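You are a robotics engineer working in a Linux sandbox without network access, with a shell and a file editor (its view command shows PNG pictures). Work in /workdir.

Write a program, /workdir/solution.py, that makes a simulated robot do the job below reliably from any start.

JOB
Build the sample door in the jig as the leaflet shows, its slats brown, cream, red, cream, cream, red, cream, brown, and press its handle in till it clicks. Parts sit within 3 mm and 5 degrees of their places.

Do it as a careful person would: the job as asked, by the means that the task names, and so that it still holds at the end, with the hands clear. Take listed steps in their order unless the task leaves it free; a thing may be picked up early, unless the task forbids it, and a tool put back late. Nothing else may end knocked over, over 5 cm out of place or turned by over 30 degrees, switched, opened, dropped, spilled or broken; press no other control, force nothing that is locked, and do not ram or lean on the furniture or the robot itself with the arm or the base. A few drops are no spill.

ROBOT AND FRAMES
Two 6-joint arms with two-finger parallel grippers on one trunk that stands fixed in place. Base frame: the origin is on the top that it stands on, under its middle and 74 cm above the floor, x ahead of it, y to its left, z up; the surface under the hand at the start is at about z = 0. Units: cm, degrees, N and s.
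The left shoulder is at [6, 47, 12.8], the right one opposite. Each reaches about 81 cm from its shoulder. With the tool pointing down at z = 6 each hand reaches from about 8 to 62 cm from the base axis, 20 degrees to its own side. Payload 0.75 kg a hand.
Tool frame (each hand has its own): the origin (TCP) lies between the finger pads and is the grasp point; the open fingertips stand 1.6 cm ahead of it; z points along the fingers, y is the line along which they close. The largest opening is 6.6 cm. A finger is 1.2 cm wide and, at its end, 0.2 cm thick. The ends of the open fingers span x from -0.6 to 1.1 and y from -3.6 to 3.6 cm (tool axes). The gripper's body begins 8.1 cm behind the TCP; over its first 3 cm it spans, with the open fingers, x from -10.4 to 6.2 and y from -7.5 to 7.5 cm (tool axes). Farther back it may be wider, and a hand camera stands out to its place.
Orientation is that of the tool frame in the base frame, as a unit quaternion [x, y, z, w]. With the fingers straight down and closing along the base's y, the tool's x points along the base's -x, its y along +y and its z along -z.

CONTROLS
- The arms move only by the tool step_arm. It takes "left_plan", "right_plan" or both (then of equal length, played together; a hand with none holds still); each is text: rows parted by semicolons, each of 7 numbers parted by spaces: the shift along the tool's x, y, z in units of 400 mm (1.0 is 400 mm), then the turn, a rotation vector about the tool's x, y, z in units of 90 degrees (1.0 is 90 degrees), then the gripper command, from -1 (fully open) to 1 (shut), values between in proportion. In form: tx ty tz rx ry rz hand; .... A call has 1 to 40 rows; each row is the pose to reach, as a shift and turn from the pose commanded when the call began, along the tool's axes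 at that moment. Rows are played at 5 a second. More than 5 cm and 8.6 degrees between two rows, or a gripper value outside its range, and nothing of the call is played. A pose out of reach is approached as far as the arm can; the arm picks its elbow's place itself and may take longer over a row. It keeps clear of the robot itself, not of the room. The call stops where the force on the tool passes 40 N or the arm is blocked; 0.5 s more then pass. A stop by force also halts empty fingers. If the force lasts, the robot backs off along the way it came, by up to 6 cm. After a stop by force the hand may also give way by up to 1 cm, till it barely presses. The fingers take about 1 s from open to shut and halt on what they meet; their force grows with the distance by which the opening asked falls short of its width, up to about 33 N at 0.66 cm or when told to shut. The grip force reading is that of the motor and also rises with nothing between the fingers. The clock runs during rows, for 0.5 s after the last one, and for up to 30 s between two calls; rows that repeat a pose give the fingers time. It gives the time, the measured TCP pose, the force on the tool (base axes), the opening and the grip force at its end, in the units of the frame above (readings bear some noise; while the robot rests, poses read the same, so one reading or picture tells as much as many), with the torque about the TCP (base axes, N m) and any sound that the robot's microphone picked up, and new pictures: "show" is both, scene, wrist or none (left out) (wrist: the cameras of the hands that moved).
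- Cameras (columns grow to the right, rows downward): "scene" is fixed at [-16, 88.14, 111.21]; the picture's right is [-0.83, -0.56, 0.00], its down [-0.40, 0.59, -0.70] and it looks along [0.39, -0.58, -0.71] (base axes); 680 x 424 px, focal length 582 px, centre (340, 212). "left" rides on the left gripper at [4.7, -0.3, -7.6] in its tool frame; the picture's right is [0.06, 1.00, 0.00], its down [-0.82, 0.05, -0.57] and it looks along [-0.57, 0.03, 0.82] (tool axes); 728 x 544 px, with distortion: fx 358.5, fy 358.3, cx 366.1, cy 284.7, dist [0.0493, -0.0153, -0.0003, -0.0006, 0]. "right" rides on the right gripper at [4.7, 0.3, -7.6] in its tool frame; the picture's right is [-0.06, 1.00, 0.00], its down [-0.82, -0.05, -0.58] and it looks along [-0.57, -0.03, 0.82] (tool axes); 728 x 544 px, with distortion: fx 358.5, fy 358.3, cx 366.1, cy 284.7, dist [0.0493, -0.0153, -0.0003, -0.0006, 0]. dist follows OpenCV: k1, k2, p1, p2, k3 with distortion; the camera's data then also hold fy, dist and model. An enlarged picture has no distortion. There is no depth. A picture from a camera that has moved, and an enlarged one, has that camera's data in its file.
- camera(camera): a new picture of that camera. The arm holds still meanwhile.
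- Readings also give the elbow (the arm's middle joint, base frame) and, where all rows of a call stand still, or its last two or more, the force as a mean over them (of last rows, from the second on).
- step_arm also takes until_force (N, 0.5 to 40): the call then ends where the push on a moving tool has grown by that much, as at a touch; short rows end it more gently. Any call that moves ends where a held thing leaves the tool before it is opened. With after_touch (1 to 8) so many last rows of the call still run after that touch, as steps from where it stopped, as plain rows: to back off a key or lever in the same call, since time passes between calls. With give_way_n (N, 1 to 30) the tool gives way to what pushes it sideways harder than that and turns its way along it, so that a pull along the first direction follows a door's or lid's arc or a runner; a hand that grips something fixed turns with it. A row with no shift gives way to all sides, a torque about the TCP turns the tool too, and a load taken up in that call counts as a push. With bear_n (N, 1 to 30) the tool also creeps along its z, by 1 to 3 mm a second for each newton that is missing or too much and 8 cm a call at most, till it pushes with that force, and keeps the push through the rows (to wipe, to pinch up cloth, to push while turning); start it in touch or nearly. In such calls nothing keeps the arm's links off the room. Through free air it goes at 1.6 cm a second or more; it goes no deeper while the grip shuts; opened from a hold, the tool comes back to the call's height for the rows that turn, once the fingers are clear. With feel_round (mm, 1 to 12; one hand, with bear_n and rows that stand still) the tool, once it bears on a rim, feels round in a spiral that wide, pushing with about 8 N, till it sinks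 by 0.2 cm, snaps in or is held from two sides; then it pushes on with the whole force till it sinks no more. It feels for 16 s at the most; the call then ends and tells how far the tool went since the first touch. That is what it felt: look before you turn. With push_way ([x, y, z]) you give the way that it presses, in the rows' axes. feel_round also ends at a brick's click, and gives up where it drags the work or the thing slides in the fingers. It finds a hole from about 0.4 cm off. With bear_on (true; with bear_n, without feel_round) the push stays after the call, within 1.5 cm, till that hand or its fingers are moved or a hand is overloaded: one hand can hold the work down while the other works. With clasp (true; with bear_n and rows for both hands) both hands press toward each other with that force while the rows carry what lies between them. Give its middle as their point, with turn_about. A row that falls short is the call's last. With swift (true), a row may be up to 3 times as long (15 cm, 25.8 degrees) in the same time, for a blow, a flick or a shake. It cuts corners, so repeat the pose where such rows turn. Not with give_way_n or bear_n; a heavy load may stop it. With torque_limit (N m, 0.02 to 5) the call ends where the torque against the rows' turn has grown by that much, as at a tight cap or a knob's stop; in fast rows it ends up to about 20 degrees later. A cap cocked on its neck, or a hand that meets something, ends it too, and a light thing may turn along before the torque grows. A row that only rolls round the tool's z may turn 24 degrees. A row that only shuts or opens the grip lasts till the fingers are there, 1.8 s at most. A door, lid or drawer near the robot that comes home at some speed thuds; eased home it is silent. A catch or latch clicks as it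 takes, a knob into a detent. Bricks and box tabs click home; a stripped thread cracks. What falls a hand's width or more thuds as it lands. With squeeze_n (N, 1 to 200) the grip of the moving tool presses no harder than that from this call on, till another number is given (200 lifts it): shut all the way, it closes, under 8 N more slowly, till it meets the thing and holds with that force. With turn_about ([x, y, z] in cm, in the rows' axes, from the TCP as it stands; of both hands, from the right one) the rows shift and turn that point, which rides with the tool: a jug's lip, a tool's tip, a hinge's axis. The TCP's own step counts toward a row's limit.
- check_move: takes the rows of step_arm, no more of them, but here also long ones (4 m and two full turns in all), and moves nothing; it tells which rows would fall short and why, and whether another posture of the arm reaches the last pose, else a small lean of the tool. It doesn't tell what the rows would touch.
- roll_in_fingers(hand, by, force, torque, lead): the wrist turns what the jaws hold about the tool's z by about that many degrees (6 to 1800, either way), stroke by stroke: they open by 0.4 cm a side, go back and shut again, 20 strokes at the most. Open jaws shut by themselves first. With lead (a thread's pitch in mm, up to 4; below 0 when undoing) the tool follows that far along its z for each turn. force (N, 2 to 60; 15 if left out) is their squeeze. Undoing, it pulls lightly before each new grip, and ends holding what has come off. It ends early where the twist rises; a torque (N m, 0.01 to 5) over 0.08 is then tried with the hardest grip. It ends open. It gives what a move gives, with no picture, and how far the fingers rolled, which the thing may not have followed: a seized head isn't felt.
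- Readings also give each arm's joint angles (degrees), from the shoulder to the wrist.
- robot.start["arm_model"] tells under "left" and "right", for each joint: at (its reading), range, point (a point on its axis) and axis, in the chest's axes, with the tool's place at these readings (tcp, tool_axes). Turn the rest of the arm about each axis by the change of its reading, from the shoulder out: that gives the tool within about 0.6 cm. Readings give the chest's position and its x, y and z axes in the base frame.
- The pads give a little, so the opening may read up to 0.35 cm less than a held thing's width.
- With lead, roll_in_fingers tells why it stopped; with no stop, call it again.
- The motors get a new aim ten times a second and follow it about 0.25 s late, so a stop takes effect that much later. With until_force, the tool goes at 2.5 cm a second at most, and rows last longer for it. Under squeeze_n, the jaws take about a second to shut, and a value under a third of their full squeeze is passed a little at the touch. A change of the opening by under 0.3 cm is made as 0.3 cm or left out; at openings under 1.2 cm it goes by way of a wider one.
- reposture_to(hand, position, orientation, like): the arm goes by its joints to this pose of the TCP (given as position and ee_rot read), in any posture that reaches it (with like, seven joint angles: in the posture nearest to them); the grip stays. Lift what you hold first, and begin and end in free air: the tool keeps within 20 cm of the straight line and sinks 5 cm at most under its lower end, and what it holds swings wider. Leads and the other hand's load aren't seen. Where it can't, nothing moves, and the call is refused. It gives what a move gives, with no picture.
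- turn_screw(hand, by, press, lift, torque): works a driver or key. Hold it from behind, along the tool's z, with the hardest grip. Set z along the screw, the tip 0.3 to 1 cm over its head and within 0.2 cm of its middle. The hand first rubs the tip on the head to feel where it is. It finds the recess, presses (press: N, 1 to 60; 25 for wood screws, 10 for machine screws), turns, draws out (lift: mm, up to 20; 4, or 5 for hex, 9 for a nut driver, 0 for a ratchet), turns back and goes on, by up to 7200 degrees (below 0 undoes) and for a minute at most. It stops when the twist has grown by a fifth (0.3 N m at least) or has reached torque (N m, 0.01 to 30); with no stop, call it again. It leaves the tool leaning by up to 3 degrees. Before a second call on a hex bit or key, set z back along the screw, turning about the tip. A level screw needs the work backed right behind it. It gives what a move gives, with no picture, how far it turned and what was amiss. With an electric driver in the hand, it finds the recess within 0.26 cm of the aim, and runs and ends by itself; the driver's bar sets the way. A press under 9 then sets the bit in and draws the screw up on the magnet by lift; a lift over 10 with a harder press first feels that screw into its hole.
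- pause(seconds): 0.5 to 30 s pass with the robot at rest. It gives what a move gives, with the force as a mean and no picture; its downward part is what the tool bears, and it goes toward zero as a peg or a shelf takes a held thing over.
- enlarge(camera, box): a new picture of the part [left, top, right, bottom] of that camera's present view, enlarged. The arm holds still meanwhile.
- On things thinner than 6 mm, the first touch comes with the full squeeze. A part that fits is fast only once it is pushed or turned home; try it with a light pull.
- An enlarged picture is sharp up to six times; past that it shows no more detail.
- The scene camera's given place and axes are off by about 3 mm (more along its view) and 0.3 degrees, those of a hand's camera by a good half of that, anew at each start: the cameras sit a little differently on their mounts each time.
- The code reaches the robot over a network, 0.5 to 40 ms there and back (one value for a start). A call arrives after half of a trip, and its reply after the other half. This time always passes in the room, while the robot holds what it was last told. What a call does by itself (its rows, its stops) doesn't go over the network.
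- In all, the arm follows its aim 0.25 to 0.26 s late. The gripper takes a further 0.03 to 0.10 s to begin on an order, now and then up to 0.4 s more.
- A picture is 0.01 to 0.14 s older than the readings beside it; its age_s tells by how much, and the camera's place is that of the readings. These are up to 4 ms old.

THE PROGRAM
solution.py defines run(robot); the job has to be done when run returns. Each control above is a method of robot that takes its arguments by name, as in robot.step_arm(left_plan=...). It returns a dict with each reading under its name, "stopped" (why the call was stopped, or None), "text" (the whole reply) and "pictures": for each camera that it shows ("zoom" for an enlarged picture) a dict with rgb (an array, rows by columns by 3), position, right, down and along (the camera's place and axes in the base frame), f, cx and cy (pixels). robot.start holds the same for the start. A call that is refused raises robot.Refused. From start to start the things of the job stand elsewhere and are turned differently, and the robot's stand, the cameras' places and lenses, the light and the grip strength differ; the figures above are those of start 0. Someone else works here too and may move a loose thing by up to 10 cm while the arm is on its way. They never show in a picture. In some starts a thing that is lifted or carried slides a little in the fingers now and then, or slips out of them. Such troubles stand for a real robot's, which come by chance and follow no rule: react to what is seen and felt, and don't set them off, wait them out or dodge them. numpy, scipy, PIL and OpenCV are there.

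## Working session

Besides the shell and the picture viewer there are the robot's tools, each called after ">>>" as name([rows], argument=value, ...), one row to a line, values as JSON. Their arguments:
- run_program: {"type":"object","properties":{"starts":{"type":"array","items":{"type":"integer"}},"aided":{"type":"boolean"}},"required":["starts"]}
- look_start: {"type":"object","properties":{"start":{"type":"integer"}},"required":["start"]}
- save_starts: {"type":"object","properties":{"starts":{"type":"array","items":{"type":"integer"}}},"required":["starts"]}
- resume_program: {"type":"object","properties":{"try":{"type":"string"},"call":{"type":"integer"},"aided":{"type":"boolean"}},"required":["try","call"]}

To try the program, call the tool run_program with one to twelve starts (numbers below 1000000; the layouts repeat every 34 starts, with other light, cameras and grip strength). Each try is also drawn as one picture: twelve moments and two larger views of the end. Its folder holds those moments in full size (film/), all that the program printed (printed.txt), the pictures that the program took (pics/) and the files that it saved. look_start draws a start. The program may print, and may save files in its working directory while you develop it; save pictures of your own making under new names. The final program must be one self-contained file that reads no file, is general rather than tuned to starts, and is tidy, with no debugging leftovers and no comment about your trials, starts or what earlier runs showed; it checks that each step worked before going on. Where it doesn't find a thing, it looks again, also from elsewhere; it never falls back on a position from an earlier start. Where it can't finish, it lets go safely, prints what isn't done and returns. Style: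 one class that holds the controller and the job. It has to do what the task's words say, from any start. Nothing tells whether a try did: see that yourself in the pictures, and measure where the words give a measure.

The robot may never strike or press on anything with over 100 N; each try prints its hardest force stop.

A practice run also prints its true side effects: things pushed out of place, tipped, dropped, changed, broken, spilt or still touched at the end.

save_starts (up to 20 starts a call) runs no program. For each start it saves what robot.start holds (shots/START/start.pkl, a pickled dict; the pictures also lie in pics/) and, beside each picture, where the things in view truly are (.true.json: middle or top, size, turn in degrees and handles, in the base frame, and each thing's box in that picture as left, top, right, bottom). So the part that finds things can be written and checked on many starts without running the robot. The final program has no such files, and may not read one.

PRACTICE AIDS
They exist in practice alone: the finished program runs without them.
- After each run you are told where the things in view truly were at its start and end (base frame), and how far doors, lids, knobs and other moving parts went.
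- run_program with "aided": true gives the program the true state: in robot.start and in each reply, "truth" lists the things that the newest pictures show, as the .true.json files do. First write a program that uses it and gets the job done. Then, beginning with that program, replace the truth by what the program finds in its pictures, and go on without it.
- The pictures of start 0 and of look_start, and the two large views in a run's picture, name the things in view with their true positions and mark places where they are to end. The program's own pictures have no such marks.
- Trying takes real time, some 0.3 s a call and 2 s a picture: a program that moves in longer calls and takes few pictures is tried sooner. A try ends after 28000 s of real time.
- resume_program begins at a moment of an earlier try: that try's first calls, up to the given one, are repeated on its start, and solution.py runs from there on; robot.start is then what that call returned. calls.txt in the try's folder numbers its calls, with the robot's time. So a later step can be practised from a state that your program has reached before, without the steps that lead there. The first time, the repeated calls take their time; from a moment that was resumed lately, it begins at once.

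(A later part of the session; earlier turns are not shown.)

>>> run_program(starts=[150,151,152,153,154,155,156,157,158,159,160])

```text
start 150: the program ran to its end; ended at 1130 s after 735 calls; force stops 0; side effects: none; picture: runs/061_start150/film.png
truly, at the start (base frame, cm): grooved oak stile middle [42.8, -30.7, 1.0], turned -93.0 degrees; grooved oak stile middle [42.1, -39.5, 1.0], turned -105.0 degrees; plain oak rail middle [17.4, -5.4, 1.5], turned 86.0 degrees; walnut slat middle [55.3, -7.5, 0.8], turned -11.0 degrees; maple slat middle [16.2, 14.8, 0.8], turned -72.0 degrees; cherry slat middle [51.5, 30.5, 0.8], turned -89.0 degrees; maple slat middle [38.5, 30.1, 0.8], turned -73.0 degrees; plain oak rail middle [7.8, -29.1, 1.5], turned 51.0 degrees; maple slat middle [55.3, 32.1, 0.8], turned -86.0 degrees; cherry slat middle [24.3, 34.5, 0.8], turned 86.0 degrees; maple slat middle [26.6, 2.0, 0.8], turned 56.0 degrees; walnut slat middle [53.4, 11.3, 0.8], turned -106.0 degrees; slotted oak rail middle [61.9, -18.2, 1.5], turned -22.0 degrees; brass carrying handle middle [41.1, -22.6, 0.7], turned 20.0 degrees; leaflet middle [67.8, 32.5, 13.3], turned -90.0 degrees
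truly, at the end (base frame, cm): grooved oak stile middle [41.0, -9.1, 12.8], turned -90.0 degrees; grooved oak stile middle [41.0, 9.1, 12.8], turned 90.0 degrees; plain oak rail middle [41.0, 0.0, 4.5], turned 90.0 degrees; walnut slat middle [41.0, -0.1, 20.9], turned -90.0 degrees; maple slat middle [41.0, 0.0, 16.2], turned 90.0 degrees; cherry slat middle [41.0, 0.0, 10.0], turned 90.0 degrees; maple slat middle [41.0, 0.0, 8.4], turned 90.0 degrees; plain oak rail middle [41.0, 0.0, 13.9], turned -90.0 degrees; maple slat middle [41.0, 0.0, 11.6], turned -90.0 degrees; cherry slat middle [41.0, 0.0, 17.7], turned 90.0 degrees; maple slat middle [41.0, -0.1, 19.3], turned 90.0 degrees; walnut slat middle [41.0, -0.1, 6.8], turned 90.0 degrees; slotted oak rail middle [41.0, -0.1, 23.2], turned -90.0 degrees; brass carrying handle middle [41.0, -0.1, 25.9], turned 89.0 degrees
The door is built and its handle has clicked in.
The tops of the stiles are within 0.7 mm of their places.

start 151: the program ran to its end; ended at 1236 s after 804 calls; force stops 0; side effects: none; picture: runs/061_start151/film.png
truly, at the start (base frame, cm): grooved oak stile middle [42.4, -33.8, 1.0], turned -85.0 degrees; grooved oak stile middle [34.7, -45.9, 1.0], turned -65.0 degrees; plain oak rail middle [21.2, -4.0, 1.5], turned 89.0 degrees; walnut slat middle [40.3, 35.9, 0.8], turned 90.0 degrees; maple slat middle [10.2, 11.9, 0.8], turned -102.0 degrees; cherry slat middle [28.5, 11.1, 0.8], turned 16.0 degrees; maple slat middle [44.0, 16.0, 0.8], turned 115.0 degrees; plain oak rail middle [13.4, -26.9, 1.5], turned 78.0 degrees; maple slat middle [50.1, 26.0, 0.8], turned -90.0 degrees; cherry slat middle [19.5, 29.1, 0.8], turned -79.0 degrees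; maple slat middle [30.2, 24.7, 0.8], turned -105.0 degrees; walnut slat middle [35.9, 24.9, 0.8], turned -92.0 degrees; slotted oak rail middle [33.3, -25.9, 1.5], turned 5.0 degrees; brass carrying handle middle [51.4, -19.6, 0.7], turned 138.0 degrees; leaflet middle [62.4, 28.0, 13.3], turned -90.0 degrees
truly, at the end (base frame, cm): grooved oak stile middle [36.0, -14.1, 12.8], turned -90.0 degrees; grooved oak stile middle [36.0, 4.1, 12.8], turned 90.0 degrees; plain oak rail middle [36.0, -5.0, 4.5], turned 90.0 degrees; walnut slat middle [36.0, -5.0, 20.9], turned 90.0 degrees; maple slat middle [36.0, -5.0, 19.3], turned -90.0 degrees; cherry slat middle [36.0, -5.0, 10.0], turned -90.0 degrees; maple slat middle [36.0, -5.0, 11.6], turned 90.0 degrees; plain oak rail middle [36.0, -4.9, 13.9], turned -90.0 degrees; maple slat middle [36.0, -4.9, 16.2], turned 90.0 degrees; cherry slat middle [36.0, -5.0, 17.7], turned 90.0 degrees; maple slat middle [36.0, -5.0, 8.4], turned 90.0 degrees; walnut slat middle [36.0, -5.0, 6.8], turned 90.0 degrees; slotted oak rail middle [36.0, -4.9, 23.2], turned -90.0 degrees; brass carrying handle middle [36.0, -4.9, 25.9], turned 89.0 degrees; leaflet middle [62.4, 28.0, 13.3], turned -90.0 degrees
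Setback with 3 parts in place: the slat isn't where it was.
Setback with 3 parts in place: the right arm was stopped on its way (stopped in row 13 (right hand): the held thing left the tool; the commanded pose is now the measured one).
Setback with 10 parts in place: the slat has slipped out of the left hand.
The door is built and its handle has clicked in.
The tops of the stiles are within 1.9 mm of their places.

start 152: the program ran to its end; ended at 1091 s after 733 calls; force stops 0; side effects: none; picture: runs/061_start152/film.png
truly, at the start (base frame, cm): grooved oak stile middle [51.5, -31.6, 1.0], turned -96.0 degrees; grooved oak stile middle [50.0, -40.2, 1.0], turned -95.0 degrees; plain oak rail middle [19.9, -24.3, 1.5], turned 113.0 degrees; walnut slat middle [47.3, 18.9, 0.8], turned 4.0 degrees; maple slat middle [25.2, 41.9, 0.8], turned 172.0 degrees; cherry slat middle [48.5, 30.5, 0.8], turned -78.0 degrees; maple slat middle [37.9, 31.0, 0.8], turned -90.0 degrees; plain oak rail middle [26.5, -42.0, 1.5], turned 111.0 degrees; maple slat middle [54.9, 30.6, 0.8], turned -89.0 degrees; cherry slat middle [30.7, 17.1, 0.8], turned -80.0 degrees; maple slat middle [6.2, 18.0, 0.8], turned -38.0 degrees; walnut slat middle [41.5, 34.4, 0.8], turned -86.0 degrees; slotted oak rail middle [57.1, -15.9, 1.5], turned -134.0 degrees; brass carrying handle middle [35.7, -18.3, 0.7], turned 25.0 degrees; leaflet middle [67.4, 33.0, 13.3], turned -90.0 degrees
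truly, at the end (base frame, cm): grooved oak stile middle [41.0, -9.1, 12.8], turned -90.0 degrees; grooved oak stile middle [41.0, 9.1, 12.8], turned 90.0 degrees; plain oak rail middle [41.0, -0.1, 13.9], turned 90.0 degrees; walnut slat middle [41.0, -0.1, 6.8], turned 90.0 degrees; maple slat middle [41.0, -0.1, 19.3], turned 90.0 degrees; cherry slat middle [41.0, -0.1, 17.7], turned -90.0 degrees; maple slat middle [41.0, -0.1, 11.6], turned 90.0 degrees; plain oak rail middle [41.0, 0.0, 4.5], turned 90.0 degrees; maple slat middle [41.0, 0.0, 8.4], turned 90.0 degrees; cherry slat middle [41.0, 0.0, 10.0], turned -90.0 degrees; maple slat middle [41.0, -0.1, 16.2], turned 90.0 degrees; walnut slat middle [41.0, 0.0, 20.9], turned -90.0 degrees; slotted oak rail middle [41.0, 0.1, 23.2], turned 90.0 degrees; brass carrying handle middle [41.0, 0.1, 25.9], turned 90.0 degrees; leaflet middle [67.4, 33.0, 13.3], turned -90.0 degrees
Setback with 0 parts in place: the stile doesn't go down into its socket.
Setback with 6 parts in place: the slat has slid too far to be handed over like this.
The door is built and its handle has clicked in.
The tops of the stiles are within 1.6 mm of their places.

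start 153: the program ran to its end; ended at 1178 s after 712 calls; force stops 0; side effects: none; picture: runs/061_start153/film.png
truly, at the start (base frame, cm): grooved oak stile middle [49.2, -32.9, 1.0], turned -68.0 degrees; grooved oak stile middle [42.3, -46.5, 1.0], turned -109.0 degrees; plain oak rail middle [6.9, -14.7, 1.5], turned 154.0 degrees; walnut slat middle [24.0, 34.2, 0.8], turned -82.0 degrees; maple slat middle [22.1, 14.5, 0.8], turned 89.0 degrees; cherry slat middle [35.1, 16.1, 0.8], turned -6.0 degrees; maple slat middle [35.3, 24.1, 0.8], turned -157.0 degrees; plain oak rail middle [19.7, -40.2, 1.5], turned 91.0 degrees; maple slat middle [48.2, 20.2, 0.8], turned 89.0 degrees; cherry slat middle [16.5, 30.3, 0.8], turned 74.0 degrees; maple slat middle [4.8, 17.1, 0.8], turned 125.0 degrees; walnut slat middle [50.3, -3.3, 0.8], turned 87.0 degrees; slotted oak rail middle [57.1, -10.3, 1.5], turned -109.0 degrees; brass carrying handle middle [29.3, -19.3, 0.8], turned -89.0 degrees; leaflet middle [62.7, 27.3, 13.3], turned -90.0 degrees
truly, at the end (base frame, cm): grooved oak stile middle [36.0, -14.1, 12.8], turned -90.0 degrees; grooved oak stile middle [36.0, 4.1, 12.8], turned 90.0 degrees; plain oak rail middle [36.0, -5.0, 13.9], turned 90.0 degrees; walnut slat middle [36.0, -5.0, 6.8], turned -90.0 degrees; maple slat middle [36.0, -5.0, 8.4], turned -90.0 degrees; cherry slat middle [36.0, -5.0, 10.0], turned 90.0 degrees; maple slat middle [36.0, -5.0, 11.6], turned -90.0 degrees; plain oak rail middle [36.0, -5.0, 4.5], turned -90.0 degrees; maple slat middle [36.0, -5.0, 16.2], turned -90.0 degrees; cherry slat middle [36.0, -5.0, 17.7], turned 90.0 degrees; maple slat middle [36.0, -5.0, 19.3], turned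 -90.0 degrees; walnut slat middle [36.0, -5.0, 20.9], turned 90.0 degrees; slotted oak rail middle [36.0, -4.9, 23.2], turned -90.0 degrees; brass carrying handle middle [36.0, -4.9, 25.9], turned 90.0 degrees; leaflet middle [62.7, 27.3, 13.3], turned -90.0 degrees
The door is built and its handle has clicked in.
The tops of the stiles are within 0.7 mm of their places.

start 154: the program ran to its end; ended at 1421 s after 1028 calls; force stops 0; side effects: none; picture: runs/061_start154/film.png
truly, at the start (base frame, cm): grooved oak stile middle [42.3, -40.1, 1.0], turned -78.0 degrees; grooved oak stile middle [50.6, -51.1, 1.0], turned -72.0 degrees; plain oak rail middle [14.2, -18.2, 1.5], turned -180.0 degrees; walnut slat middle [45.0, 23.7, 0.8], turned -81.0 degrees; maple slat middle [27.6, 7.0, 0.8], turned -87.0 degrees; cherry slat middle [49.7, 17.8, 0.8], turned -92.0 degrees; maple slat middle [33.0, 18.6, 0.8], turned 80.0 degrees; plain oak rail middle [11.5, -31.1, 1.5], turned -53.0 degrees; maple slat middle [54.5, 29.6, 0.8], turned -95.0 degrees; cherry slat middle [22.1, 33.2, 0.8], turned -137.0 degrees; maple slat middle [15.7, 9.3, 0.8], turned 120.0 degrees; walnut slat middle [58.3, -1.5, 0.8], turned 174.0 degrees; slotted oak rail middle [57.9, -14.5, 1.5], turned 104.0 degrees; brass carrying handle middle [28.5, -12.5, 0.7], turned -54.0 degrees; leaflet middle [67.3, 23.4, 13.3], turned -90.0 degrees
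truly, at the end (base frame, cm): grooved oak stile middle [41.0, -19.1, 12.8], turned -90.0 degrees; grooved oak stile middle [41.0, -0.9, 12.8], turned 90.0 degrees; plain oak rail middle [41.0, -10.0, 13.9], turned 90.0 degrees; walnut slat middle [41.0, -10.0, 6.8], turned 90.0 degrees; maple slat middle [41.0, -10.0, 8.4], turned 90.0 degrees; cherry slat middle [41.0, -10.0, 10.0], turned 90.0 degrees; maple slat middle [41.0, -10.0, 19.3], turned -90.0 degrees; plain oak rail middle [41.0, -10.0, 4.5], turned 90.0 degrees; maple slat middle [41.0, -10.0, 11.6], turned -90.0 degrees; cherry slat middle [41.0, -10.0, 17.7], turned -90.0 degrees; maple slat middle [41.0, -10.0, 16.2], turned 90.0 degrees; walnut slat middle [41.0, -9.9, 20.9], turned 90.0 degrees; slotted oak rail middle [41.0, -10.1, 23.2], turned 90.0 degrees; brass carrying handle middle [41.0, -10.1, 25.9], turned 89.0 degrees
Setback with 6 parts in place: the slat isn't where it was.
Setback with 7 parts in place: the rail doesn't go in.
Setback with 7 parts in place: the rail doesn't go in.
Setback with 7 parts in place: the rail doesn't go in.
Setback with 7 parts in place: the rail doesn't go in.
Setback with 7 parts in place: the rail doesn't go in.
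Setback with 7 parts in place: the rail doesn't go in.
The door is built and its handle has clicked in.
The tops of the stiles are within 1.3 mm of their places.

start 155: the program ran to its end; ended at 1232 s after 828 calls; force stops 0; side effects: none; picture: runs/061_start155/film.png
truly, at the start (base frame, cm): grooved oak stile middle [44.9, -27.8, 1.0], turned -105.0 degrees; grooved oak stile middle [48.9, -41.8, 1.0], turned -85.0 degrees; plain oak rail middle [25.3, 11.7, 1.5], turned 10.0 degrees; walnut slat middle [38.1, 28.4, 0.8], turned -84.0 degrees; maple slat middle [24.6, 30.1, 0.8], turned -89.0 degrees; cherry slat middle [48.4, 18.9, 0.8], turned 94.0 degrees; maple slat middle [9.8, 14.0, 0.8], turned -89.0 degrees; plain oak rail middle [17.9, -27.3, 1.5], turned 52.0 degrees; maple slat middle [53.2, 33.3, 0.8], turned -96.0 degrees; cherry slat middle [27.9, 33.9, 0.8], turned -91.0 degrees; maple slat middle [32.8, 26.5, 0.8], turned -89.0 degrees; walnut slat middle [44.3, 30.8, 0.8], turned -92.0 degrees; slotted oak rail middle [56.0, 0.5, 1.5], turned -88.0 degrees; brass carrying handle middle [15.6, -2.1, 0.7], turned -58.0 degrees; leaflet middle [67.4, 33.0, 13.3], turned -90.0 degrees
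truly, at the end (base frame, cm): grooved oak stile middle [41.0, 9.1, 12.8], turned 90.0 degrees; grooved oak stile middle [41.0, -9.1, 12.8], turned -90.0 degrees; plain oak rail middle [41.0, 0.0, 13.9], turned -90.0 degrees; walnut slat middle [41.0, 0.0, 6.8], turned -90.0 degrees; maple slat middle [41.0, 0.0, 19.3], turned 90.0 degrees; cherry slat middle [41.0, 0.0, 10.0], turned 90.0 degrees; maple slat middle [41.0, 0.0, 8.4], turned -90.0 degrees; plain oak rail middle [41.0, 0.0, 4.5], turned -90.0 degrees; maple slat middle [41.0, 0.0, 11.6], turned -90.0 degrees; cherry slat middle [41.0, 0.0, 17.7], turned 90.0 degrees; maple slat middle [41.0, 0.0, 16.2], turned 90.0 degrees; walnut slat middle [41.0, 0.0, 20.9], turned 90.0 degrees; slotted oak rail middle [41.0, 0.1, 23.2], turned -90.0 degrees; brass carrying handle middle [41.0, 0.1, 25.9], turned 91.0 degrees; leaflet middle [67.4, 33.0, 13.3], turned -90.0 degrees
Setback with 5 parts in place: the left hand doesn't get to the slat.
The door is built and its handle has clicked in.
The tops of the stiles are within 1.6 mm of their places.

start 156: the program ran to its end; ended at 1107 s after 744 calls; force stops 0; side effects: none; picture: runs/061_start156/film.png
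truly, at the start (base frame, cm): grooved oak stile middle [34.5, -38.1, 1.0], turned -81.0 degrees; grooved oak stile middle [42.8, -48.1, 1.0], turned -92.0 degrees; plain oak rail middle [18.7, -21.7, 1.5], turned 104.0 degrees; walnut slat middle [49.0, 31.1, 0.8], turned -82.0 degrees; maple slat middle [38.7, 8.2, 0.8], turned 13.0 degrees; cherry slat middle [63.5, -1.2, 0.8], turned 3.0 degrees; maple slat middle [35.6, 23.1, 0.8], turned -87.0 degrees; plain oak rail middle [34.7, -57.6, 1.5], turned 18.0 degrees; maple slat middle [54.2, 18.2, 0.8], turned -85.0 degrees; cherry slat middle [19.6, 18.4, 0.8], turned -82.0 degrees; maple slat middle [28.0, 21.2, 0.8], turned 79.0 degrees; walnut slat middle [40.0, 24.4, 0.8], turned -94.0 degrees; slotted oak rail middle [65.5, -12.8, 1.5], turned -102.0 degrees; brass carrying handle middle [26.7, -5.6, 0.7], turned 120.0 degrees
truly, at the end (base frame, cm): grooved oak stile middle [41.0, -0.9, 12.8], turned 90.0 degrees; grooved oak stile middle [41.0, -19.1, 12.8], turned -90.0 degrees; plain oak rail middle [41.0, -10.0, 13.9], turned -90.0 degrees; walnut slat middle [41.0, -10.1, 20.9], turned -90.0 degrees; maple slat middle [41.0, -10.0, 8.4], turned -90.0 degrees; cherry slat middle [41.0, -10.0, 17.7], turned -90.0 degrees; maple slat middle [41.0, -10.0, 16.2], turned -90.0 degrees; plain oak rail middle [41.0, -10.0, 4.5], turned -90.0 degrees; maple slat middle [41.0, -10.0, 19.3], turned 90.0 degrees; cherry slat middle [41.0, -10.0, 10.0], turned 90.0 degrees; maple slat middle [41.0, -10.0, 11.6], turned -90.0 degrees; walnut slat middle [41.0, -10.0, 6.8], turned -90.0 degrees; slotted oak rail middle [41.0, -10.0, 23.2], turned -90.0 degrees; brass carrying handle middle [40.9, -10.0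, 25.9], turned 90.0 degrees
The door is built and its handle has clicked in.
The tops of the stiles are within 0.5 mm of their places.

start 157: the program ran to its end; ended at 1026 s after 693 calls; force stops 0; side effects: none; picture: runs/061_start157/film.png
truly, at the start (base frame, cm): grooved oak stile middle [41.7, -35.5, 1.0], turned -83.0 degrees; grooved oak stile middle [39.9, -46.3, 1.0], turned -98.0 degrees; plain oak rail middle [27.9, -7.5, 1.5], turned 108.0 degrees; walnut slat middle [45.9, 21.8, 0.8], turned -86.0 degrees; maple slat middle [13.4, 27.2, 0.8], turned 59.0 degrees; cherry slat middle [33.3, 14.7, 0.8], turned 179.0 degrees; maple slat middle [16.1, 9.4, 0.8], turned -93.0 degrees; plain oak rail middle [43.6, -26.8, 1.5], turned 8.0 degrees; maple slat middle [57.2, -6.8, 0.8], turned -170.0 degrees; cherry slat middle [27.6, 37.0, 0.8], turned -85.0 degrees; maple slat middle [33.5, 27.4, 0.8], turned -83.0 degrees; walnut slat middle [39.1, 25.6, 0.8], turned -94.0 degrees; slotted oak rail middle [15.4, -13.7, 1.5], turned -79.0 degrees; brass carrying handle middle [18.1, -37.1, 0.7], turned 85.0 degrees; leaflet middle [61.7, 28.7, 13.3], turned -84.0 degrees
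truly, at the end (base frame, cm): grooved oak stile middle [41.0, -14.1, 12.8], turned -90.0 degrees; grooved oak stile middle [41.0, 4.1, 12.8], turned 90.0 degrees; plain oak rail middle [41.0, -5.0, 13.9], turned 90.0 degrees; walnut slat middle [41.0, -5.0, 6.8], turned -90.0 degrees; maple slat middle [41.0, -5.0, 8.4], turned -90.0 degrees; cherry slat middle [41.0, -5.0, 10.0], turned 90.0 degrees; maple slat middle [41.0, -5.0, 11.6], turned 90.0 degrees; plain oak rail middle [41.0, -5.0, 4.5], turned -90.0 degrees; maple slat middle [41.0, -5.0, 16.2], turned -90.0 degrees; cherry slat middle [41.0, -5.0, 17.7], turned -90.0 degrees; maple slat middle [41.0, -5.0, 19.3], turned 90.0 degrees; walnut slat middle [41.0, -5.0, 20.9], turned 90.0 degrees; slotted oak rail middle [41.0, -4.9, 23.2], turned -90.0 degrees; brass carrying handle middle [41.0, -4.9, 25.9], turned 90.0 degrees; leaflet middle [61.7, 28.7, 13.3], turned -84.0 degrees
The door is built and its handle has clicked in.
The tops of the stiles are within 0.3 mm of their places.

start 158: the program ran to its end; ended at 4742 s after 2051 calls; force stops 0; side effects: none; picture: runs/061_start158/film.png
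truly, at the start (base frame, cm): grooved oak stile middle [42.5, -33.1, 1.0], turned -72.0 degrees; grooved oak stile middle [40.3, -50.7, 1.0], turned -88.0 degrees; plain oak rail middle [41.6, 8.6, 1.5], turned -4.0 degrees; walnut slat middle [46.3, 22.0, 0.8], turned -83.0 degrees; maple slat middle [38.3, 26.3, 0.8], turned -83.0 degrees; cherry slat middle [50.8, 21.0, 0.8], turned -90.0 degrees; maple slat middle [12.1, 22.7, 0.8], turned -98.0 degrees; plain oak rail middle [10.9, -24.8, 1.5], turned -114.0 degrees; maple slat middle [54.6, 22.9, 0.8], turned -92.0 degrees; cherry slat middle [19.7, 27.0, 0.8], turned 102.0 degrees; maple slat middle [22.9, -3.2, 0.8], turned -28.0 degrees; walnut slat middle [25.7, 14.5, 0.8], turned 178.0 degrees; slotted oak rail middle [26.0, -15.7, 1.5], turned -24.0 degrees; brass carrying handle middle [53.4, -20.1, 0.7], turned -99.0 degrees; leaflet middle [67.2, 22.6, 13.3], turned -89.0 degrees
truly, at the end (base frame, cm): grooved oak stile middle [42.5, -33.1, 1.0], turned -72.0 degrees; grooved oak stile middle [40.3, -50.7, 1.0], turned -88.0 degrees; plain oak rail middle [41.6, 8.6, 1.5], turned -4.0 degrees; walnut slat middle [46.3, 22.0, 0.8], turned -83.0 degrees; maple slat middle [38.3, 26.3, 0.8], turned -83.0 degrees; cherry slat middle [50.8, 21.0, 0.8], turned -90.0 degrees; maple slat middle [12.1, 22.7, 0.8], turned -98.0 degrees; plain oak rail middle [10.9, -24.8, 1.5], turned -114.0 degrees; maple slat middle [54.6, 22.9, 0.8], turned -92.0 degrees; cherry slat middle [19.7, 27.0, 0.8], turned 102.0 degrees; maple slat middle [22.9, -3.2, 0.8], turned -28.0 degrees; walnut slat middle [25.7, 14.5, 0.8], turned 178.0 degrees; slotted oak rail middle [26.0, -15.7, 1.5], turned -24.0 degrees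; brass carrying handle middle [53.4, -20.1, 0.7], turned -99.0 degrees
Setback with 0 parts in place: no oak stile is to be seen.
Setback with 0 parts in place: no oak stile is to be seen.
Setback with 0 parts in place: no oak stile is to be seen.
Setback with 0 parts in place: no oak stile is to be seen.
Setback with 0 parts in place: no oak stile is to be seen.
Setback with 0 parts in place: no oak stile is to be seen.
Setback with 0 parts in place: no oak stile is to be seen.
Setback with 0 parts in place: no oak stile is to be seen.
Setback with 0 parts in place: no oak stile is to be seen.
Setback with 0 parts in place: no oak stile is to be seen.
Setback with 0 parts in place: no oak stile is to be seen.
Setback with 0 parts in place: no oak stile is to be seen.
Setback with 0 parts in place: no oak stile is to be seen.
Setback with 0 parts in place: no oak stile is to be seen.
Setback with 0 parts in place: no oak stile is to be seen.
Setback with 0 parts in place: no oak stile is to be seen.
Setback with 0 parts in place: no oak stile is to be seen.
Not done: the stile can't be brought into its place. Not in place: oak stile, oak stile, oak rail, brown slat, cream slat, red slat, cream slat, oak rail, cream slat, red slat, cream slat, brown slat, oak slotted rail, brass handle.

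start 159: the program ran to its end; ended at 1062 s after 731 calls; force stops 0; side effects: none; picture: runs/061_start159/film.png
truly, at the start (base frame, cm): grooved oak stile middle [37.1, -19.1, 1.0], turned -104.0 degrees; grooved oak stile middle [45.4, -28.9, 1.0], turned -90.0 degrees; plain oak rail middle [23.7, 12.9, 1.5], turned -116.0 degrees; walnut slat middle [43.0, 39.8, 0.8], turned -88.0 degrees; maple slat middle [13.9, 29.8, 0.8], turned -109.0 degrees; cherry slat middle [47.9, 38.6, 0.8], turned -80.0 degrees; maple slat middle [39.3, 37.5, 0.8], turned -93.0 degrees; plain oak rail middle [14.2, -29.6, 1.5], turned -175.0 degrees; maple slat middle [50.8, 20.4, 0.8], turned -86.0 degrees; cherry slat middle [25.8, 35.1, 0.8], turned -62.0 degrees; maple slat middle [33.4, 51.4, 0.8], turned 88.0 degrees; walnut slat middle [32.4, 16.4, 0.8], turned -95.0 degrees; slotted oak rail middle [53.3, -36.5, 1.5], turned 178.0 degrees; brass carrying handle middle [54.8, 1.0, 0.7], turned 84.0 degrees
truly, at the end (base frame, cm): grooved oak stile middle [41.0, 19.1, 12.8], turned 90.0 degrees; grooved oak stile middle [41.0, 0.9, 12.8], turned -90.0 degrees; plain oak rail middle [41.0, 10.0, 13.9], turned -90.0 degrees; walnut slat middle [41.0, 9.9, 20.9], turned -90.0 degrees; maple slat middle [41.0, 9.9, 16.2], turned 90.0 degrees; cherry slat middle [41.0, 10.0, 17.7], turned -90.0 degrees; maple slat middle [41.0, 10.0, 8.4], turned -90.0 degrees; plain oak rail middle [41.0, 10.0, 4.5], turned -90.0 degrees; maple slat middle [41.0, 10.0, 19.3], turned -90.0 degrees; cherry slat middle [41.0, 10.0, 10.0], turned 90.0 degrees; maple slat middle [41.0, 10.0, 11.6], turned 90.0 degrees; walnut slat middle [41.0, 10.0, 6.8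], turned 90.0 degrees; slotted oak rail middle [41.0, 10.0, 23.2], turned 90.0 degrees; brass carrying handle middle [41.0, 10.0, 25.9], turned 91.0 degrees; leaflet middle [67.4, 43.0, 13.3], turned -90.0 degrees
Setback with 0 parts in place: the right hand doesn't get to the handle.
Setback with 13 parts in place: the handle isn't where it was.
The door is built and its handle has clicked in.
The tops of the stiles are within 1.2 mm of their places.

start 160: the program ran to its end; ended at 1269 s after 891 calls; force stops 0; side effects: none; picture: runs/061_start160/film.png
truly, at the start (base frame, cm): grooved oak stile middle [52.8, -22.8, 1.0], turned -70.0 degrees; grooved oak stile middle [51.5, -37.0, 1.0], turned -65.0 degrees; plain oak rail middle [31.2, 15.7, 1.5], turned -79.0 degrees; walnut slat middle [46.7, 29.5, 0.8], turned -90.0 degrees; maple slat middle [26.0, 35.4, 0.8], turned -88.0 degrees; cherry slat middle [60.5, 1.4, 0.8], turned -10.0 degrees; maple slat middle [40.1, 31.7, 0.8], turned -82.0 degrees; plain oak rail middle [62.8, -8.9, 1.5], turned 165.0 degrees; maple slat middle [52.2, 27.4, 0.8], turned 100.0 degrees; cherry slat middle [30.9, 37.1, 0.8], turned -91.0 degrees; maple slat middle [19.3, 10.5, 0.8], turned -61.0 degrees; walnut slat middle [13.6, 31.2, 0.8], turned -95.0 degrees; slotted oak rail middle [32.0, -7.8, 1.5], turned 81.0 degrees; brass carrying handle middle [28.2, -33.4, 0.7], turned 120.0 degrees; leaflet middle [67.4, 33.0, 13.3], turned -90.0 degrees
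truly, at the end (base frame, cm): grooved oak stile middle [41.0, -9.1, 12.8], turned -90.0 degrees; grooved oak stile middle [41.0, 9.1, 12.8], turned 90.0 degrees; plain oak rail middle [41.0, 0.0, 13.9], turned 90.0 degrees; walnut slat middle [41.0, 0.0, 6.8], turned -90.0 degrees; maple slat middle [41.0, 0.0, 8.4], turned 90.0 degrees; cherry slat middle [41.0, 0.0, 17.7], turned -90.0 degrees; maple slat middle [41.0, 0.0, 19.3], turned -90.0 degrees; plain oak rail middle [41.0, 0.0, 4.5], turned 90.0 degrees; maple slat middle [41.0, 0.0, 16.2], turned -90.0 degrees; cherry slat middle [41.0, 0.0, 10.0], turned 90.0 degrees; maple slat middle [41.0, 0.0, 11.6], turned 90.0 degrees; walnut slat middle [41.0, 0.0, 20.9], turned 90.0 degrees; slotted oak rail middle [41.0, 0.1, 23.2], turned -90.0 degrees; brass carrying handle middle [41.0, 0.1, 25.9], turned 91.0 degrees; leaflet middle [67.4, 33.0, 13.3], turned -90.0 degrees
Setback with 0 parts in place: the rail has slipped out of the right hand.
Setback with 0 parts in place: the right hand doesn't get to the rail.
Setback with 0 parts in place: the rail has slipped out of the right hand.
Setback with 0 parts in place: the rail has slipped out of the right hand.
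Setback with 13 parts in place: the handle has slipped out of the right hand.
The door is built and its handle has clicked in.
The tops of the stiles are within 0.8 mm of their places.
```

```bash
cd /workdir && cmp solution.py dev/solution_056.py && echo same; ls runs/061_start158/pics | wc -l; ls runs/061_start158/pics | head -60; head -70 runs/061_start158/calls.txt | tr '\n' ';'; echo; cat dev/sheet.py; ls dev
```

```text
same
1952
000_left.json
000_left.png
000_right.json
000_right.png
000_scene.json
000_scene.png
003_left.json
003_left.png
006_left.json
006_left.png
008_left.json
008_left.png
011_left.json
011_left.png
015_left.json
015_left.png
018_left.json
018_left.png
023_left.json
023_left.png
025_right.json
025_right.png
029_right.json
029_right.png
032_right.json
032_right.png
034_right.json
034_right.png
037_right.json
037_right.png
039_right.json
039_right.png
042_left.json
042_left.png
044_right.json
044_right.png
047_left.json
047_left.png
049_left.json
049_left.png
052_right.json
052_right.png
054_right.json
054_right.png
057_left.json
057_left.png
059_right.json
059_right.png
062_right.json
062_right.png
064_left.json
064_left.png
067_left.json
067_left.png
069_left.json
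069_left.png
072_right.json
072_right.png
074_right.json
074_right.png
1 0.8 s reposture_to;2 3.8 s step_arm;3 3.8 s camera;4 6.5 s step_arm;5 6.5 s camera;6 8.9 s step_arm;7 9.0 s camera;8 12.7 s step_arm;9 12.7 s camera;10 18.1 s step_arm;11 20.4 s step_arm;12 20.5 s camera;13 27.1 s step_arm;14 27.1 s camera;15 28.0 s reposture_to;16 30.7 s step_arm;17 35.1 s step_arm;18 35.1 s camera;19 38.0 s step_arm;20 38.0 s camera;21 43.5 s step_arm;22 46.0 s step_arm;23 46.1 s camera;24 50.7 s step_arm;25 50.8 s camera;26 54.1 s step_arm;27 54.2 s camera;28 58.0 s step_arm;29 58.0 s camera;30 62.1 s step_arm;31 62.1 s camera;32 65.2 s step_arm;33 65.2 s camera;34 68.1 s step_arm;35 68.2 s camera;36 71.0 s step_arm;37 71.1 s camera;38 73.8 s step_arm;39 73.8 s camera;40 78.0 s step_arm;41 78.1 s camera;42 80.8 s step_arm;43 80.9 s camera;44 84.1 s step_arm;45 84.1 s camera;46 87.3 s step_arm;47 87.3 s camera;48 91.5 s step_arm;49 91.5 s camera;50 95.4 s step_arm;51 95.5 s camera;52 98.9 s step_arm;53 98.9 s camera;54 102.2 s step_arm;55 102.2 s camera;56 105.7 s step_arm;57 105.7 s camera;58 108.8 s step_arm;59 108.8 s camera;60 112.6 s step_arm;61 112.7 s camera;62 115.9 s step_arm;63 115.9 s camera;64 118.8 s step_arm;65 118.9 s camera;66 121.5 s step_arm;67 121.6 s camera;68 126.1 s step_arm;69 126.1 s camera;70 130.8 s step_arm;
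import sys, glob, cv2, numpy as np, os
run, out = sys.argv[1], sys.argv[2]
lo, hi = int(sys.argv[3]), int(sys.argv[4])
files = sorted((int(os.path.basename(f).split('_')[0]), f) for f in glob.glob(f'/workdir/runs/{run}/pics/*.png'))
files = [(n, f) for n, f in files if lo <= n <= hi]
if len(sys.argv) > 5: files = [(n, f) for n, f in files if n in map(int, sys.argv[5].split(','))]
ims = []
for n, f in files:
    im = cv2.resize(cv2.imread(f), (400, 300)); t = os.path.basename(f)[:-4]
    cv2.putText(im, t, (2, 14), 0, .5, (0, 0, 0), 3); cv2.putText(im, t, (2, 14), 0, .5, (0, 255, 255), 1); ims.append(im)
c = 4
while len(ims) % c: ims.append(0 * ims[0])
cv2.imwrite(out, np.vstack([np.hstack(ims[i:i + c]) for i in range(0, len(ims), c)])); print([n for n, _ in files])
__pycache__
an1.pkl
an1.py
an2.py
an3.py
an4.py
an5.py
ba.py
ba3.pkl
base.py
bp.py
build.py
cal.py
cal2.pkl
cal2.py
ck.py
edit.py
fake.py
feas.py
final.py
forces.py
grip.py
harness.py
jig0.py
kin.py
lay.pkl
lay.py
lg.sh
lint.py
mont.py
ov.py
pics.py
plot.py
probe.py
rd.py
sheet.py
show.py
slot.pkl
sm.sh
sol_118.py
sol_main.py
sol_sink.py
solution_031.py
solution_051.py
solution_056.py
solution_harness.py
src_016
src_020
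src_023
src_026
src_029
src_034
src_039
src_043
src_043b
src_050
src_051
src_056
t1.py
t2.py
t3.py
t4.py
t5.py
t6.py
t7.py
t8.py
t_col.py
t_det.py
t_door.py
t_fit.py
t_handle.py
t_handle2.py
t_plan.py
t_replay.py
t_slot.py
t_slot2.py
t_slot3.py
t_stray.py
t_support.py
vis.py
```

View /workdir/runs/061_start158/film.png

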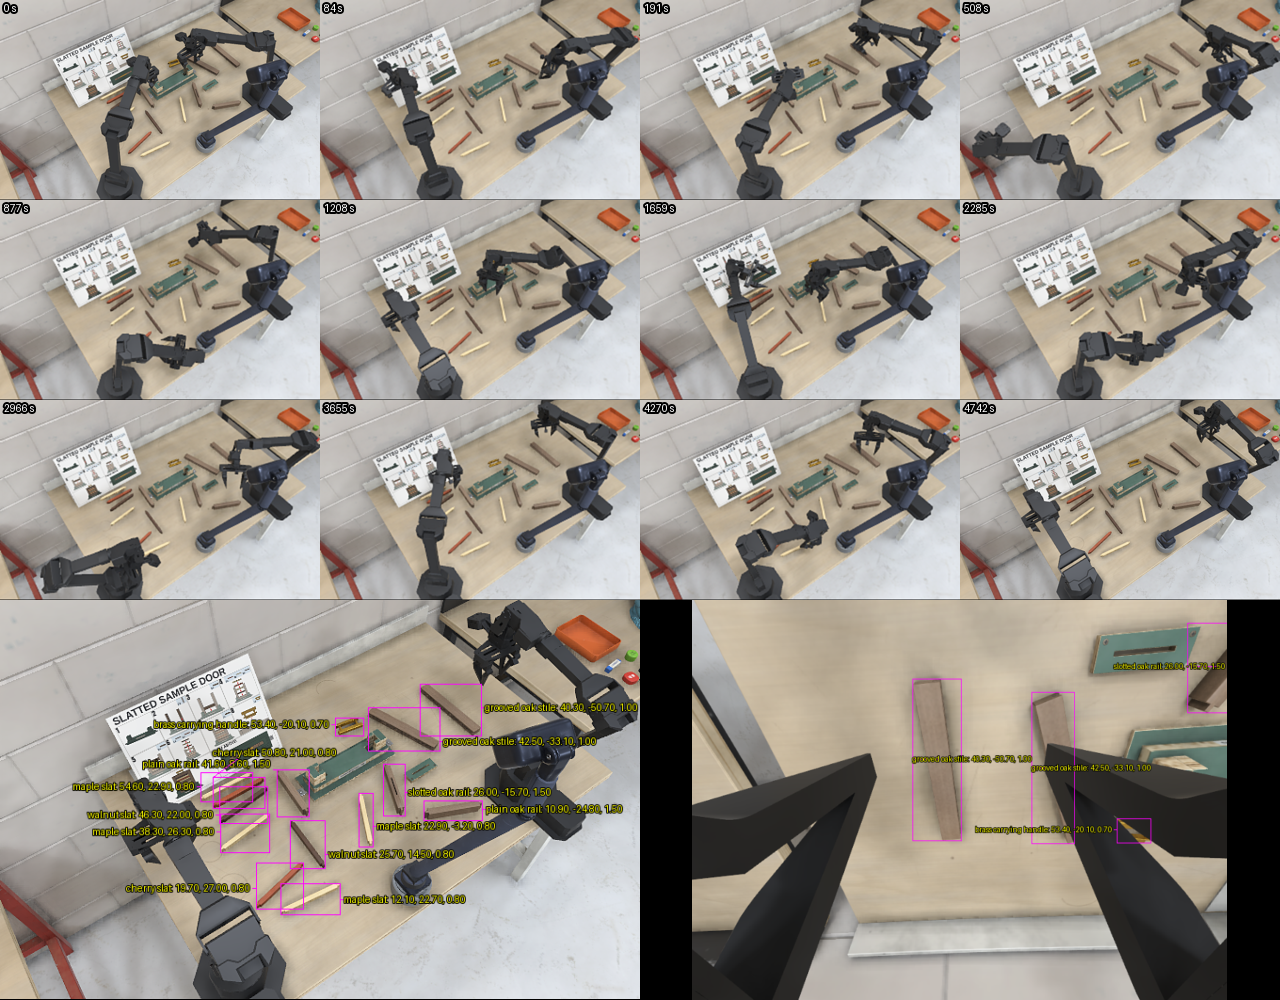

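```bash
cd /workdir && cat src/d_survey.py; sed -n 100,135p src/c_control.py; sed -n 395,430p src/c_control.py
```

```text
    # ------------------------------------------------------------ finding things

    def look_from(self, hand, points, toward, distance, leeway=15.0, zoom=False, without=()):
        """Takes a hand's camera to where it sees the points and gives its view, or None where it can't get there."""
        if not self.arms[hand].held:
            self.arms[hand].opening = OPEN
        joints = self.viewpoint(hand, points, toward, distance, leeway, without=without)
        if joints is None:
            return None
        try:
            self.go(hand, joints)
        except Setback:
            return None
        return self.take_picture(hand, points if zoom else None)

    def find_jig(self):
        """Looks over the bench till the jig shows, then at it from many sides to learn how the arms truly stand."""
        for attempt in range(16):
            hand = HANDS[attempt % 2]
            middle = np.array([34, 4 * SIDE[hand], 0]) + self.random.normal(0, attempt, 3) * (0.7, 1.5, 0)
            view = self.look_from(hand, middle + corners(box(9, 20, 0)), (-0.45, 0.3 * SIDE[hand], 1), 40)
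            if view is None:
                continue
            prepare_search(view, [])
            for jig in sorted(search(view, "jig", np.eye(4), self.random), key=lambda jig: -jig.rank)[:3]:
                self.jig = jig
                if jig.score > 0.4 and jig.share > 0.6 and self.sight_jig(view):
                    break
                self.jig = None
            if self.jig:
                break
        else:
            raise Setback("the jig isn't to be seen")
        self.jig.pose = self.jig.pose @ turn("z", 180 * (self.jig.pose[1, 0] < 0))
        points = carry(self.jig.pose, corners(box(12, 2, POCKET_TOP))[1::2])
        sides = [(-0.3, 0.5, 1), (-1, 0.5, 1), (0.2, 1, 1), (-0.5, 1, 0.5), (-1, 0.2, 0.5)]
        for hand in (hand, OTHER[hand]):
            good = 0
            for side in 3 * sides:
                view = self.look_from(hand, points, np.multiply(side, (1, SIDE[hand], 1)), 25, without=[self.jig])
                good += bool(view and self.sight_jig(view))
                if good == len(sides):
                    break
            if good < 3:
                raise Setback(f"the {hand} camera can't make out the jig")
        from_shoulder = inverse(self.shoulder(hand)) @ self.jig.pose
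        self.errors[:3] = 0
        self.jig.pose = self.shoulder(hand) @ from_shoulder

    def find_leaflet(self):
        """Finds the leaflet, which stands within the arms' reach, and with it the wall behind."""
        for attempt in range(8):
            hand = HANDS[attempt % 4 == 3]
            middle = np.array([self.jig.pose[0, 3] + 18, 28 * SIDE[hand] + self.random.normal(0, 3 * attempt), 6])
            view = self.look_from(hand, middle + corners(box(4, 24, 6)), (-1, 0.1 * SIDE[hand], 0.9), 48)
            if view is None:
                continue
            prepare_search(view, [self.jig])
            for leaflet in sorted(search(view, "leaflet", RESTS["leaflet"][0], self.random), key=lambda s: -s.rank)[:4]:
                standing = freedom([leaflet], shift(*leaflet.pose[:3, 3]), [0.5, 1, 0, 0, 1, 2])
                fit_edges([view], [leaflet], [], [self.camera_freedom(view), standing])
                if leaflet.score > 0.35 and leaflet.share > 0.45 and leaflet.found > 0.5 and leaflet.pose[0, 1] > 0:
                    self.fixtures["leaflet"] = leaflet
                    return

    def known(self):
        """How many parts of each kind and stuff are built in, held or known on the bench."""
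        held = [arm.held for arm in self.arms.values() if arm.held]
        return Counter((part.kind, part.stuff) for part in self.built + self.loose + held)

    def missing(self):
        return Counter(STEPS) - self.known()

    def surplus(self):
        """The loose parts of which there seem to be more than the door needs, so that some must be mistaken."""
        return [part for part in self.loose if (part.kind, part.stuff) in self.known() - Counter(STEPS)]

    def recheck(self, view, part):
        """A known part as a prepared view bears it out."""
        foot = footing(part.pose)
        return polish(view, part.kind, inverse(foot) @ part.pose, foot[None], self.random)[0]

    def support(self, part, views):
        """How well these prepared views bear a part out, each counting by how much of it they show."""
        sightings = [self.recheck(view, part) for view in views]
        return np.average([seen.score for seen in sightings], weights=[seen.share + 0.01 for seen in sightings])

    def possible(self, part):
        """Whether a part in this pose stays out of the bench and of what is fixed on it."""
        packed = solids([(np.eye(4), TABLE)] + [(thing.pose, thing.shape.boxes) for thing in self.fixed()])
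        return gap_to(packed, carry(part.pose, part.shape.spheres[:, :3]), np.zeros(1)) > 0.25

    def notice(self, view):
        """Brings what is known of the bench up to date with a view."""
        prepare_search(view, self.fixed())
        kinds = {kind for kind, _ in STEPS[len(self.built):]} | ({"stand"} - set(self.fixtures))
        sightings = [sighting for kind in sorted(kinds) for sighting in search(view, kind, RESTS[kind][0], self.random)]
        kept = []
        for sighting in sorted(sightings, key=lambda sighting: -sighting.rank):
            if sighting.score > 0.5 and sighting.share > 0.45 and covered(view, sighting, kept) < 0.3:
                kept.append(sighting)
        for part in self.loose:
            again = self.recheck(view, part)
            if again.share > 0.75 and covered(view, part, [other for other in self.loose if other is not part]) < 0.2:
                part.rank = min(part.rank, again.rank + 0.2)
        self.loose = [part for part in self.loose if part.rank > 0.75]
        for sighting in kept:
            rivals = [part for part in self.loose if overlap(view, sighting, part) > 0.4]
            if sighting.kind == "stand":
                if sighting.rank > 1:
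                    self.fixtures["stand"] = sighting
            elif sighting.rank > max([0.75] + [np.inf if part.examined else part.rank for part in rivals]):
                self.loose = [part for part in self.loose if not among(part, rivals)] + [sighting]
        near = length(BENCH - view.pose[:3, 3]) < 55
        self.unseen *= 1 - 0.85 * cv2.blur((look_up(view, BENCH)[1] & near).astype(float), (3, 3)) ** 2

    def strays(self, view):
        """Sightings of missing parts in any posture that they may have fallen into, best first."""
        prepare_search(view, self.fixed(), LEDGES)
        known = [part for part in self.loose if self.recheck(view, part).score > 0.6]
        missing, found = self.missing(), []
        for kind in sorted({kind for kind, _ in missing}):
            for rest, (rise, tilt) in itertools.product(RESTS[kind], POSTURES):
                rest = shift(0, 0, rise + SHAPES[kind].half[0] * np.sin(np.radians(tilt))) @ turn("y", tilt) @ rest
                found += [stray for stray in search(view, kind, rest, self.random, 8)
                          if (kind, stray.stuff) in missing and stray.score > 0.45 and stray.rank > 0.65
                          and covered(view, stray, known) < 0.5 and self.possible(stray)]
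        return sorted(found, key=lambda stray: -stray.rank)

    def tell_rail(self, part, views):
        """Settles by close views which kind a rail is and on which side its slot lies; True if it was mistaken."""
        if part.kind not in ("rail", "slotted rail"):
            return False
        turned = part.pose @ turn("x", 180)
        top, bottom = ([shows_slot(view, pose) for view in views] for pose in (part.pose, turned))
        if any(top) and part.kind == "rail":
            part.kind = "slotted rail"
        elif any(bottom) and not any(top):
            part.kind, part.pose = "slotted rail", turned
        elif part.kind == "slotted rail" and False in top and not any(top):
            part.kind, part.pose = "rail" if False in bottom or ("rail", "oak") in self.missing() else part.kind, turned
        else:
            return False
        part.shape, part.inspected, part.examined = SHAPES[part.kind], True, True
        return True

    def locate(self, strays, views):
        """Fits each guess at a stray part freely in all the views, also turned over; gives the best fit, or None."""
        fits, others = [], self.things()
        for stray in strays:
            free = freedom([stray], stray.pose, [1, 1, 1, 10, 7, 7])
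            fit_edges(views, [stray], others, [free, *map(self.camera_freedom, views)])
            for over in (0, 180) if stray.shape.hollow else (0,):
                pose = stray.pose @ turn("x", over)
                ratings = [outline_score(view, stray.shape, [stray.stuff], pose[None]) for view in views]
                scores, _, shares = np.hstack(ratings)
                score = scores @ shares / (shares.sum() + 0.01)
                self.trace("locate", stray.kind, stray.rank, over, stray.shown, stray.found, score, shares, pose[:3, 3], pose[2, :3])
                if stray.shown > 30 and stray.found > 0.6 and score > 0.45 and self.possible(stray):
                    fits.append(Record(merit=stray.found + 2 * score, stray=stray,
                                       poses=[pose, *(view.pose for view in views)]))
        if not fits:
            return None
        best = max(fits, key=lambda fit: fit.merit)
        stray = best.stray
        for thing, pose in zip((stray, *views), best.poses):
            thing.pose = pose
        self.tell_rail(stray, views)
        for rest in RESTS[stray.kind]:
            for level in footing(stray.pose) @ turn("z", np.array([0, 180]))[:, None] @ rest @ stray.shape.flips:
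                far, angle = apart(level, stray.pose)
                stray.pose = next(iter(level[(far < 0.4) & (angle < 4)]), stray.pose)
        return stray

    def examine(self, strays, view):
        """Makes sure of a stray part, and of how it lies, from both its sides; strays are a first view's guesses."""
        guess, views = strays[0], [Record(**vars(view))]
        points, side = carry(guess.pose, corners(guess.shape.bounds)), footing(guess.pose)[:3, 1]
        self.loose.append(guess)
        for sign in (1, -1):
            looks = (self.look_from(hand, points, sign * side + (0, 0, 1.3), 26, 12, without=[guess])
                     for hand in HANDS[::1 if guess.pose[1, 3] > 0 else -1])
            views += itertools.islice(filter(None, looks), 1)
        self.loose.pop()
        for other in views[1:]:
            prepare_search(other, self.fixed(), LEDGES)
        stray = self.locate(strays, views) if len(views) > 1 else None
        if stray is None:
            return
        rivals = [part for part in self.loose if min(overlap(other, stray, part) for other in views) > 0.5]
        if all(self.support(part, views) < self.support(stray, views) + 0.05 for part in rivals):
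            stray.rank, stray.inspected, stray.examined = 1.3, True, True
            self.loose = [part for part in self.loose if not among(part, rivals)] + [stray]

    def hunt(self, view):
        """Looks in a view for the missing parts, however they lie, and examines the two likeliest spots."""
        strays = self.strays(view)
        for _ in range(2):
            rivals = [stray for stray in strays if overlap(view, stray, strays[0]) > 0.5]
            if rivals:
                self.examine(rivals[:6], view)
            missing = self.missing()
            strays = [stray for stray in strays if not among(stray, rivals) and (stray.kind, stray.stuff) in missing]

    def search_bench(self, done, looks):
        """Looks where the bench has been seen least, till done() holds; tells whether it does."""
        for _ in range(looks):
            if done():
                break
            doubtful = [part for part in self.surplus() if not part.inspected]
            if doubtful:
                self.inspect(min(doubtful, key=lambda part: part.rank))
                continue
            open_bench = gap_to(solids(self.room(self.loose)[1:]), BENCH[:, :, None] + (0, 0, 1), np.zeros(1)) > 0.5
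            wanted = cv2.GaussianBlur(self.unseen * open_bench, (0, 0), 2.5) * open_bench
            spot = BENCH[np.unravel_index(wanted.argmax(), wanted.shape)]
            hand = HANDS[int(spot[1] + self.random.normal(0, 4) < 0)]
            hand = OTHER[hand] if self.arms[hand].held else hand
            patch = length(BENCH - spot) < 13
            toward = unit(np.array([20, 25 * SIDE[hand], 70]) - spot)
            view = self.look_from(hand, BENCH[patch & open_bench][::2], toward, 35, without=self.loose)
            self.unseen[patch] *= 0.6
            if view:
                self.sight_jig(view)
                view.pose = self.camera_pose(hand, view.read)
                if self.disturbed:
                    self.hunt(view)
                self.notice(view)
        return done()

    def inspect(self, part):
        """Looks at a part from its side, which also shows whether a groove lies there."""
        spot, points = part.pose[:3, 3], carry(part.pose, corners(part.shape.bounds))
        part.inspected, hand = True, HANDS[int(spot[1] < 0)]
        side = unit(np.cross(part.pose[:3, 0], [0, 0, 1]))
        side *= np.sign(side @ (shoulder_of(hand)[:3, 3] - spot))
        for hand, sign in itertools.product((hand, OTHER[hand]), (1, -1)):
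            view = self.look_from(hand, points, sign * side + (0, 0, 1.1), 28, 10, without=[part])
            if view is None:
                continue
            known, part.rank = list(self.loose), 0.76
            self.notice(view)
            fresh = [other for other in self.loose if not among(other, known) and length(other.pose[:3, 3] - spot) < 9]
            slant = abs(unit(view.pose[:3, 3] - spot) @ side)
            for other in fresh:
                same = (other.kind, other.stuff) == (part.kind, part.stuff)
                sideways = other.shape.hollow and abs(other.pose[2, 2]) < 0.7
                other.inspected = (same or other.share > 0.7) and (slant > 0.35 or not sideways)
            if not among(part, self.loose):
                break
        if not any(length(other.pose[:3, 3] - spot) < 9 and other.kind == part.kind for other in self.loose):
            self.forget(part, spot, 9)

    def survey(self):
        self.find_jig()
        self.find_leaflet()
        self.search_bench(lambda: not self.missing() and "stand" in self.fixtures, 24)
        self.surveyed = True
        view.pose = self.camera_pose(hand, view.read)
        view.screens = self.screens(hand, view.pose)
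        return view

    def screens(self, hand, camera):
        """The robot's own boxes, a little larger, as seen from a camera."""
        pad = np.array([[-1] * 3, [1] * 3])
        own, opening = self.arm_boxes(hand), self.width(hand) + (0.42 if self.arms[hand].held else 0)
        return ([(inverse(self.mount(hand)), finger_boxes(opening) + 0.06 * pad)]
                + [(inverse(camera) @ T, boxes + 0.2 * pad)
                   for T, boxes in own[:2] + self.arm_boxes(OTHER[hand]) + [(np.eye(4), FURNITURE)]])

    def camera_freedom(self, view, riders=()):
        """Puts a view where the arm's model has it, and gives the freedom that the model leaves it."""
        view.pose = self.camera_pose(view.hand, view.read)
        nudged = self.camera_pose(view.hand, view.read, self.errors + 0.01 * np.eye(len(DOUBT)))
        slope = step_of(inverse(view.pose) @ nudged).T / 0.01
        spread = slope @ self.doubt @ slope.T
        spread += np.diag(CAMERA_DOUBT ** 2 + 0.003 * np.diag(spread))
        free = freedom([view, *riders], view.pose, np.linalg.cholesky(spread))
        free.slope = slope
        return free

    def learn(self, free):
        """Improves the arm's model by what a fit has found out about its camera."""
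        spread = free.root @ free.root.T
        gain = self.doubt @ free.slope.T @ inverse(spread)
        self.errors = self.errors + gain @ free.step
        self.doubt = self.doubt - gain @ (spread - free.left) @ gain.T

    # ------------------------------------------------------------ keeping clear

    def arm_boxes(self, hand, joints=None, opening=None):
        upper, fore, tool = link_poses(self.shoulder(hand), self.joints(hand) if joints is None else joints)
        fingers = finger_boxes(self.width(hand) if opening is None else opening)
        return [(upper, UPPER_ARM_BOXES), (fore, FOREARM_BOXES), (tool, HAND_BOXES), (tool, fingers)]
        gaps = self.gap_meter(hand, self.room() + [*avoid, *glass], held=self.arms[hand].held)
        blockers, best = solids(self.room(without)[1:] + list(avoid)), (np.inf, None)
        for k in chosen[np.argsort(cost[chosen])][:120]:
            if cost[k] < best[0] and gaps(joints[k])[0] > 2.5:
                best = min(best, (cost[k] + 8 * hidden(blockers, points, cameras[k, :3, 3]).mean(), k))
        if best[1] is None and leeway < 45:
            return self.viewpoint(hand, points, toward, 1.05 * distance, leeway + 12, avoid, glass, without)
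        return None if best[1] is None else joints[best[1]]

    def sight_jig(self, view):
        """Fits the jig in a view and learns from it where that arm truly is."""
        free = self.camera_freedom(view)
        fit_edges([view], [self.jig], self.things()[1:], [free])
        good = self.jig.shown > 50 and self.jig.found > 0.75
        if good:
            self.learn(free)
        return good
```

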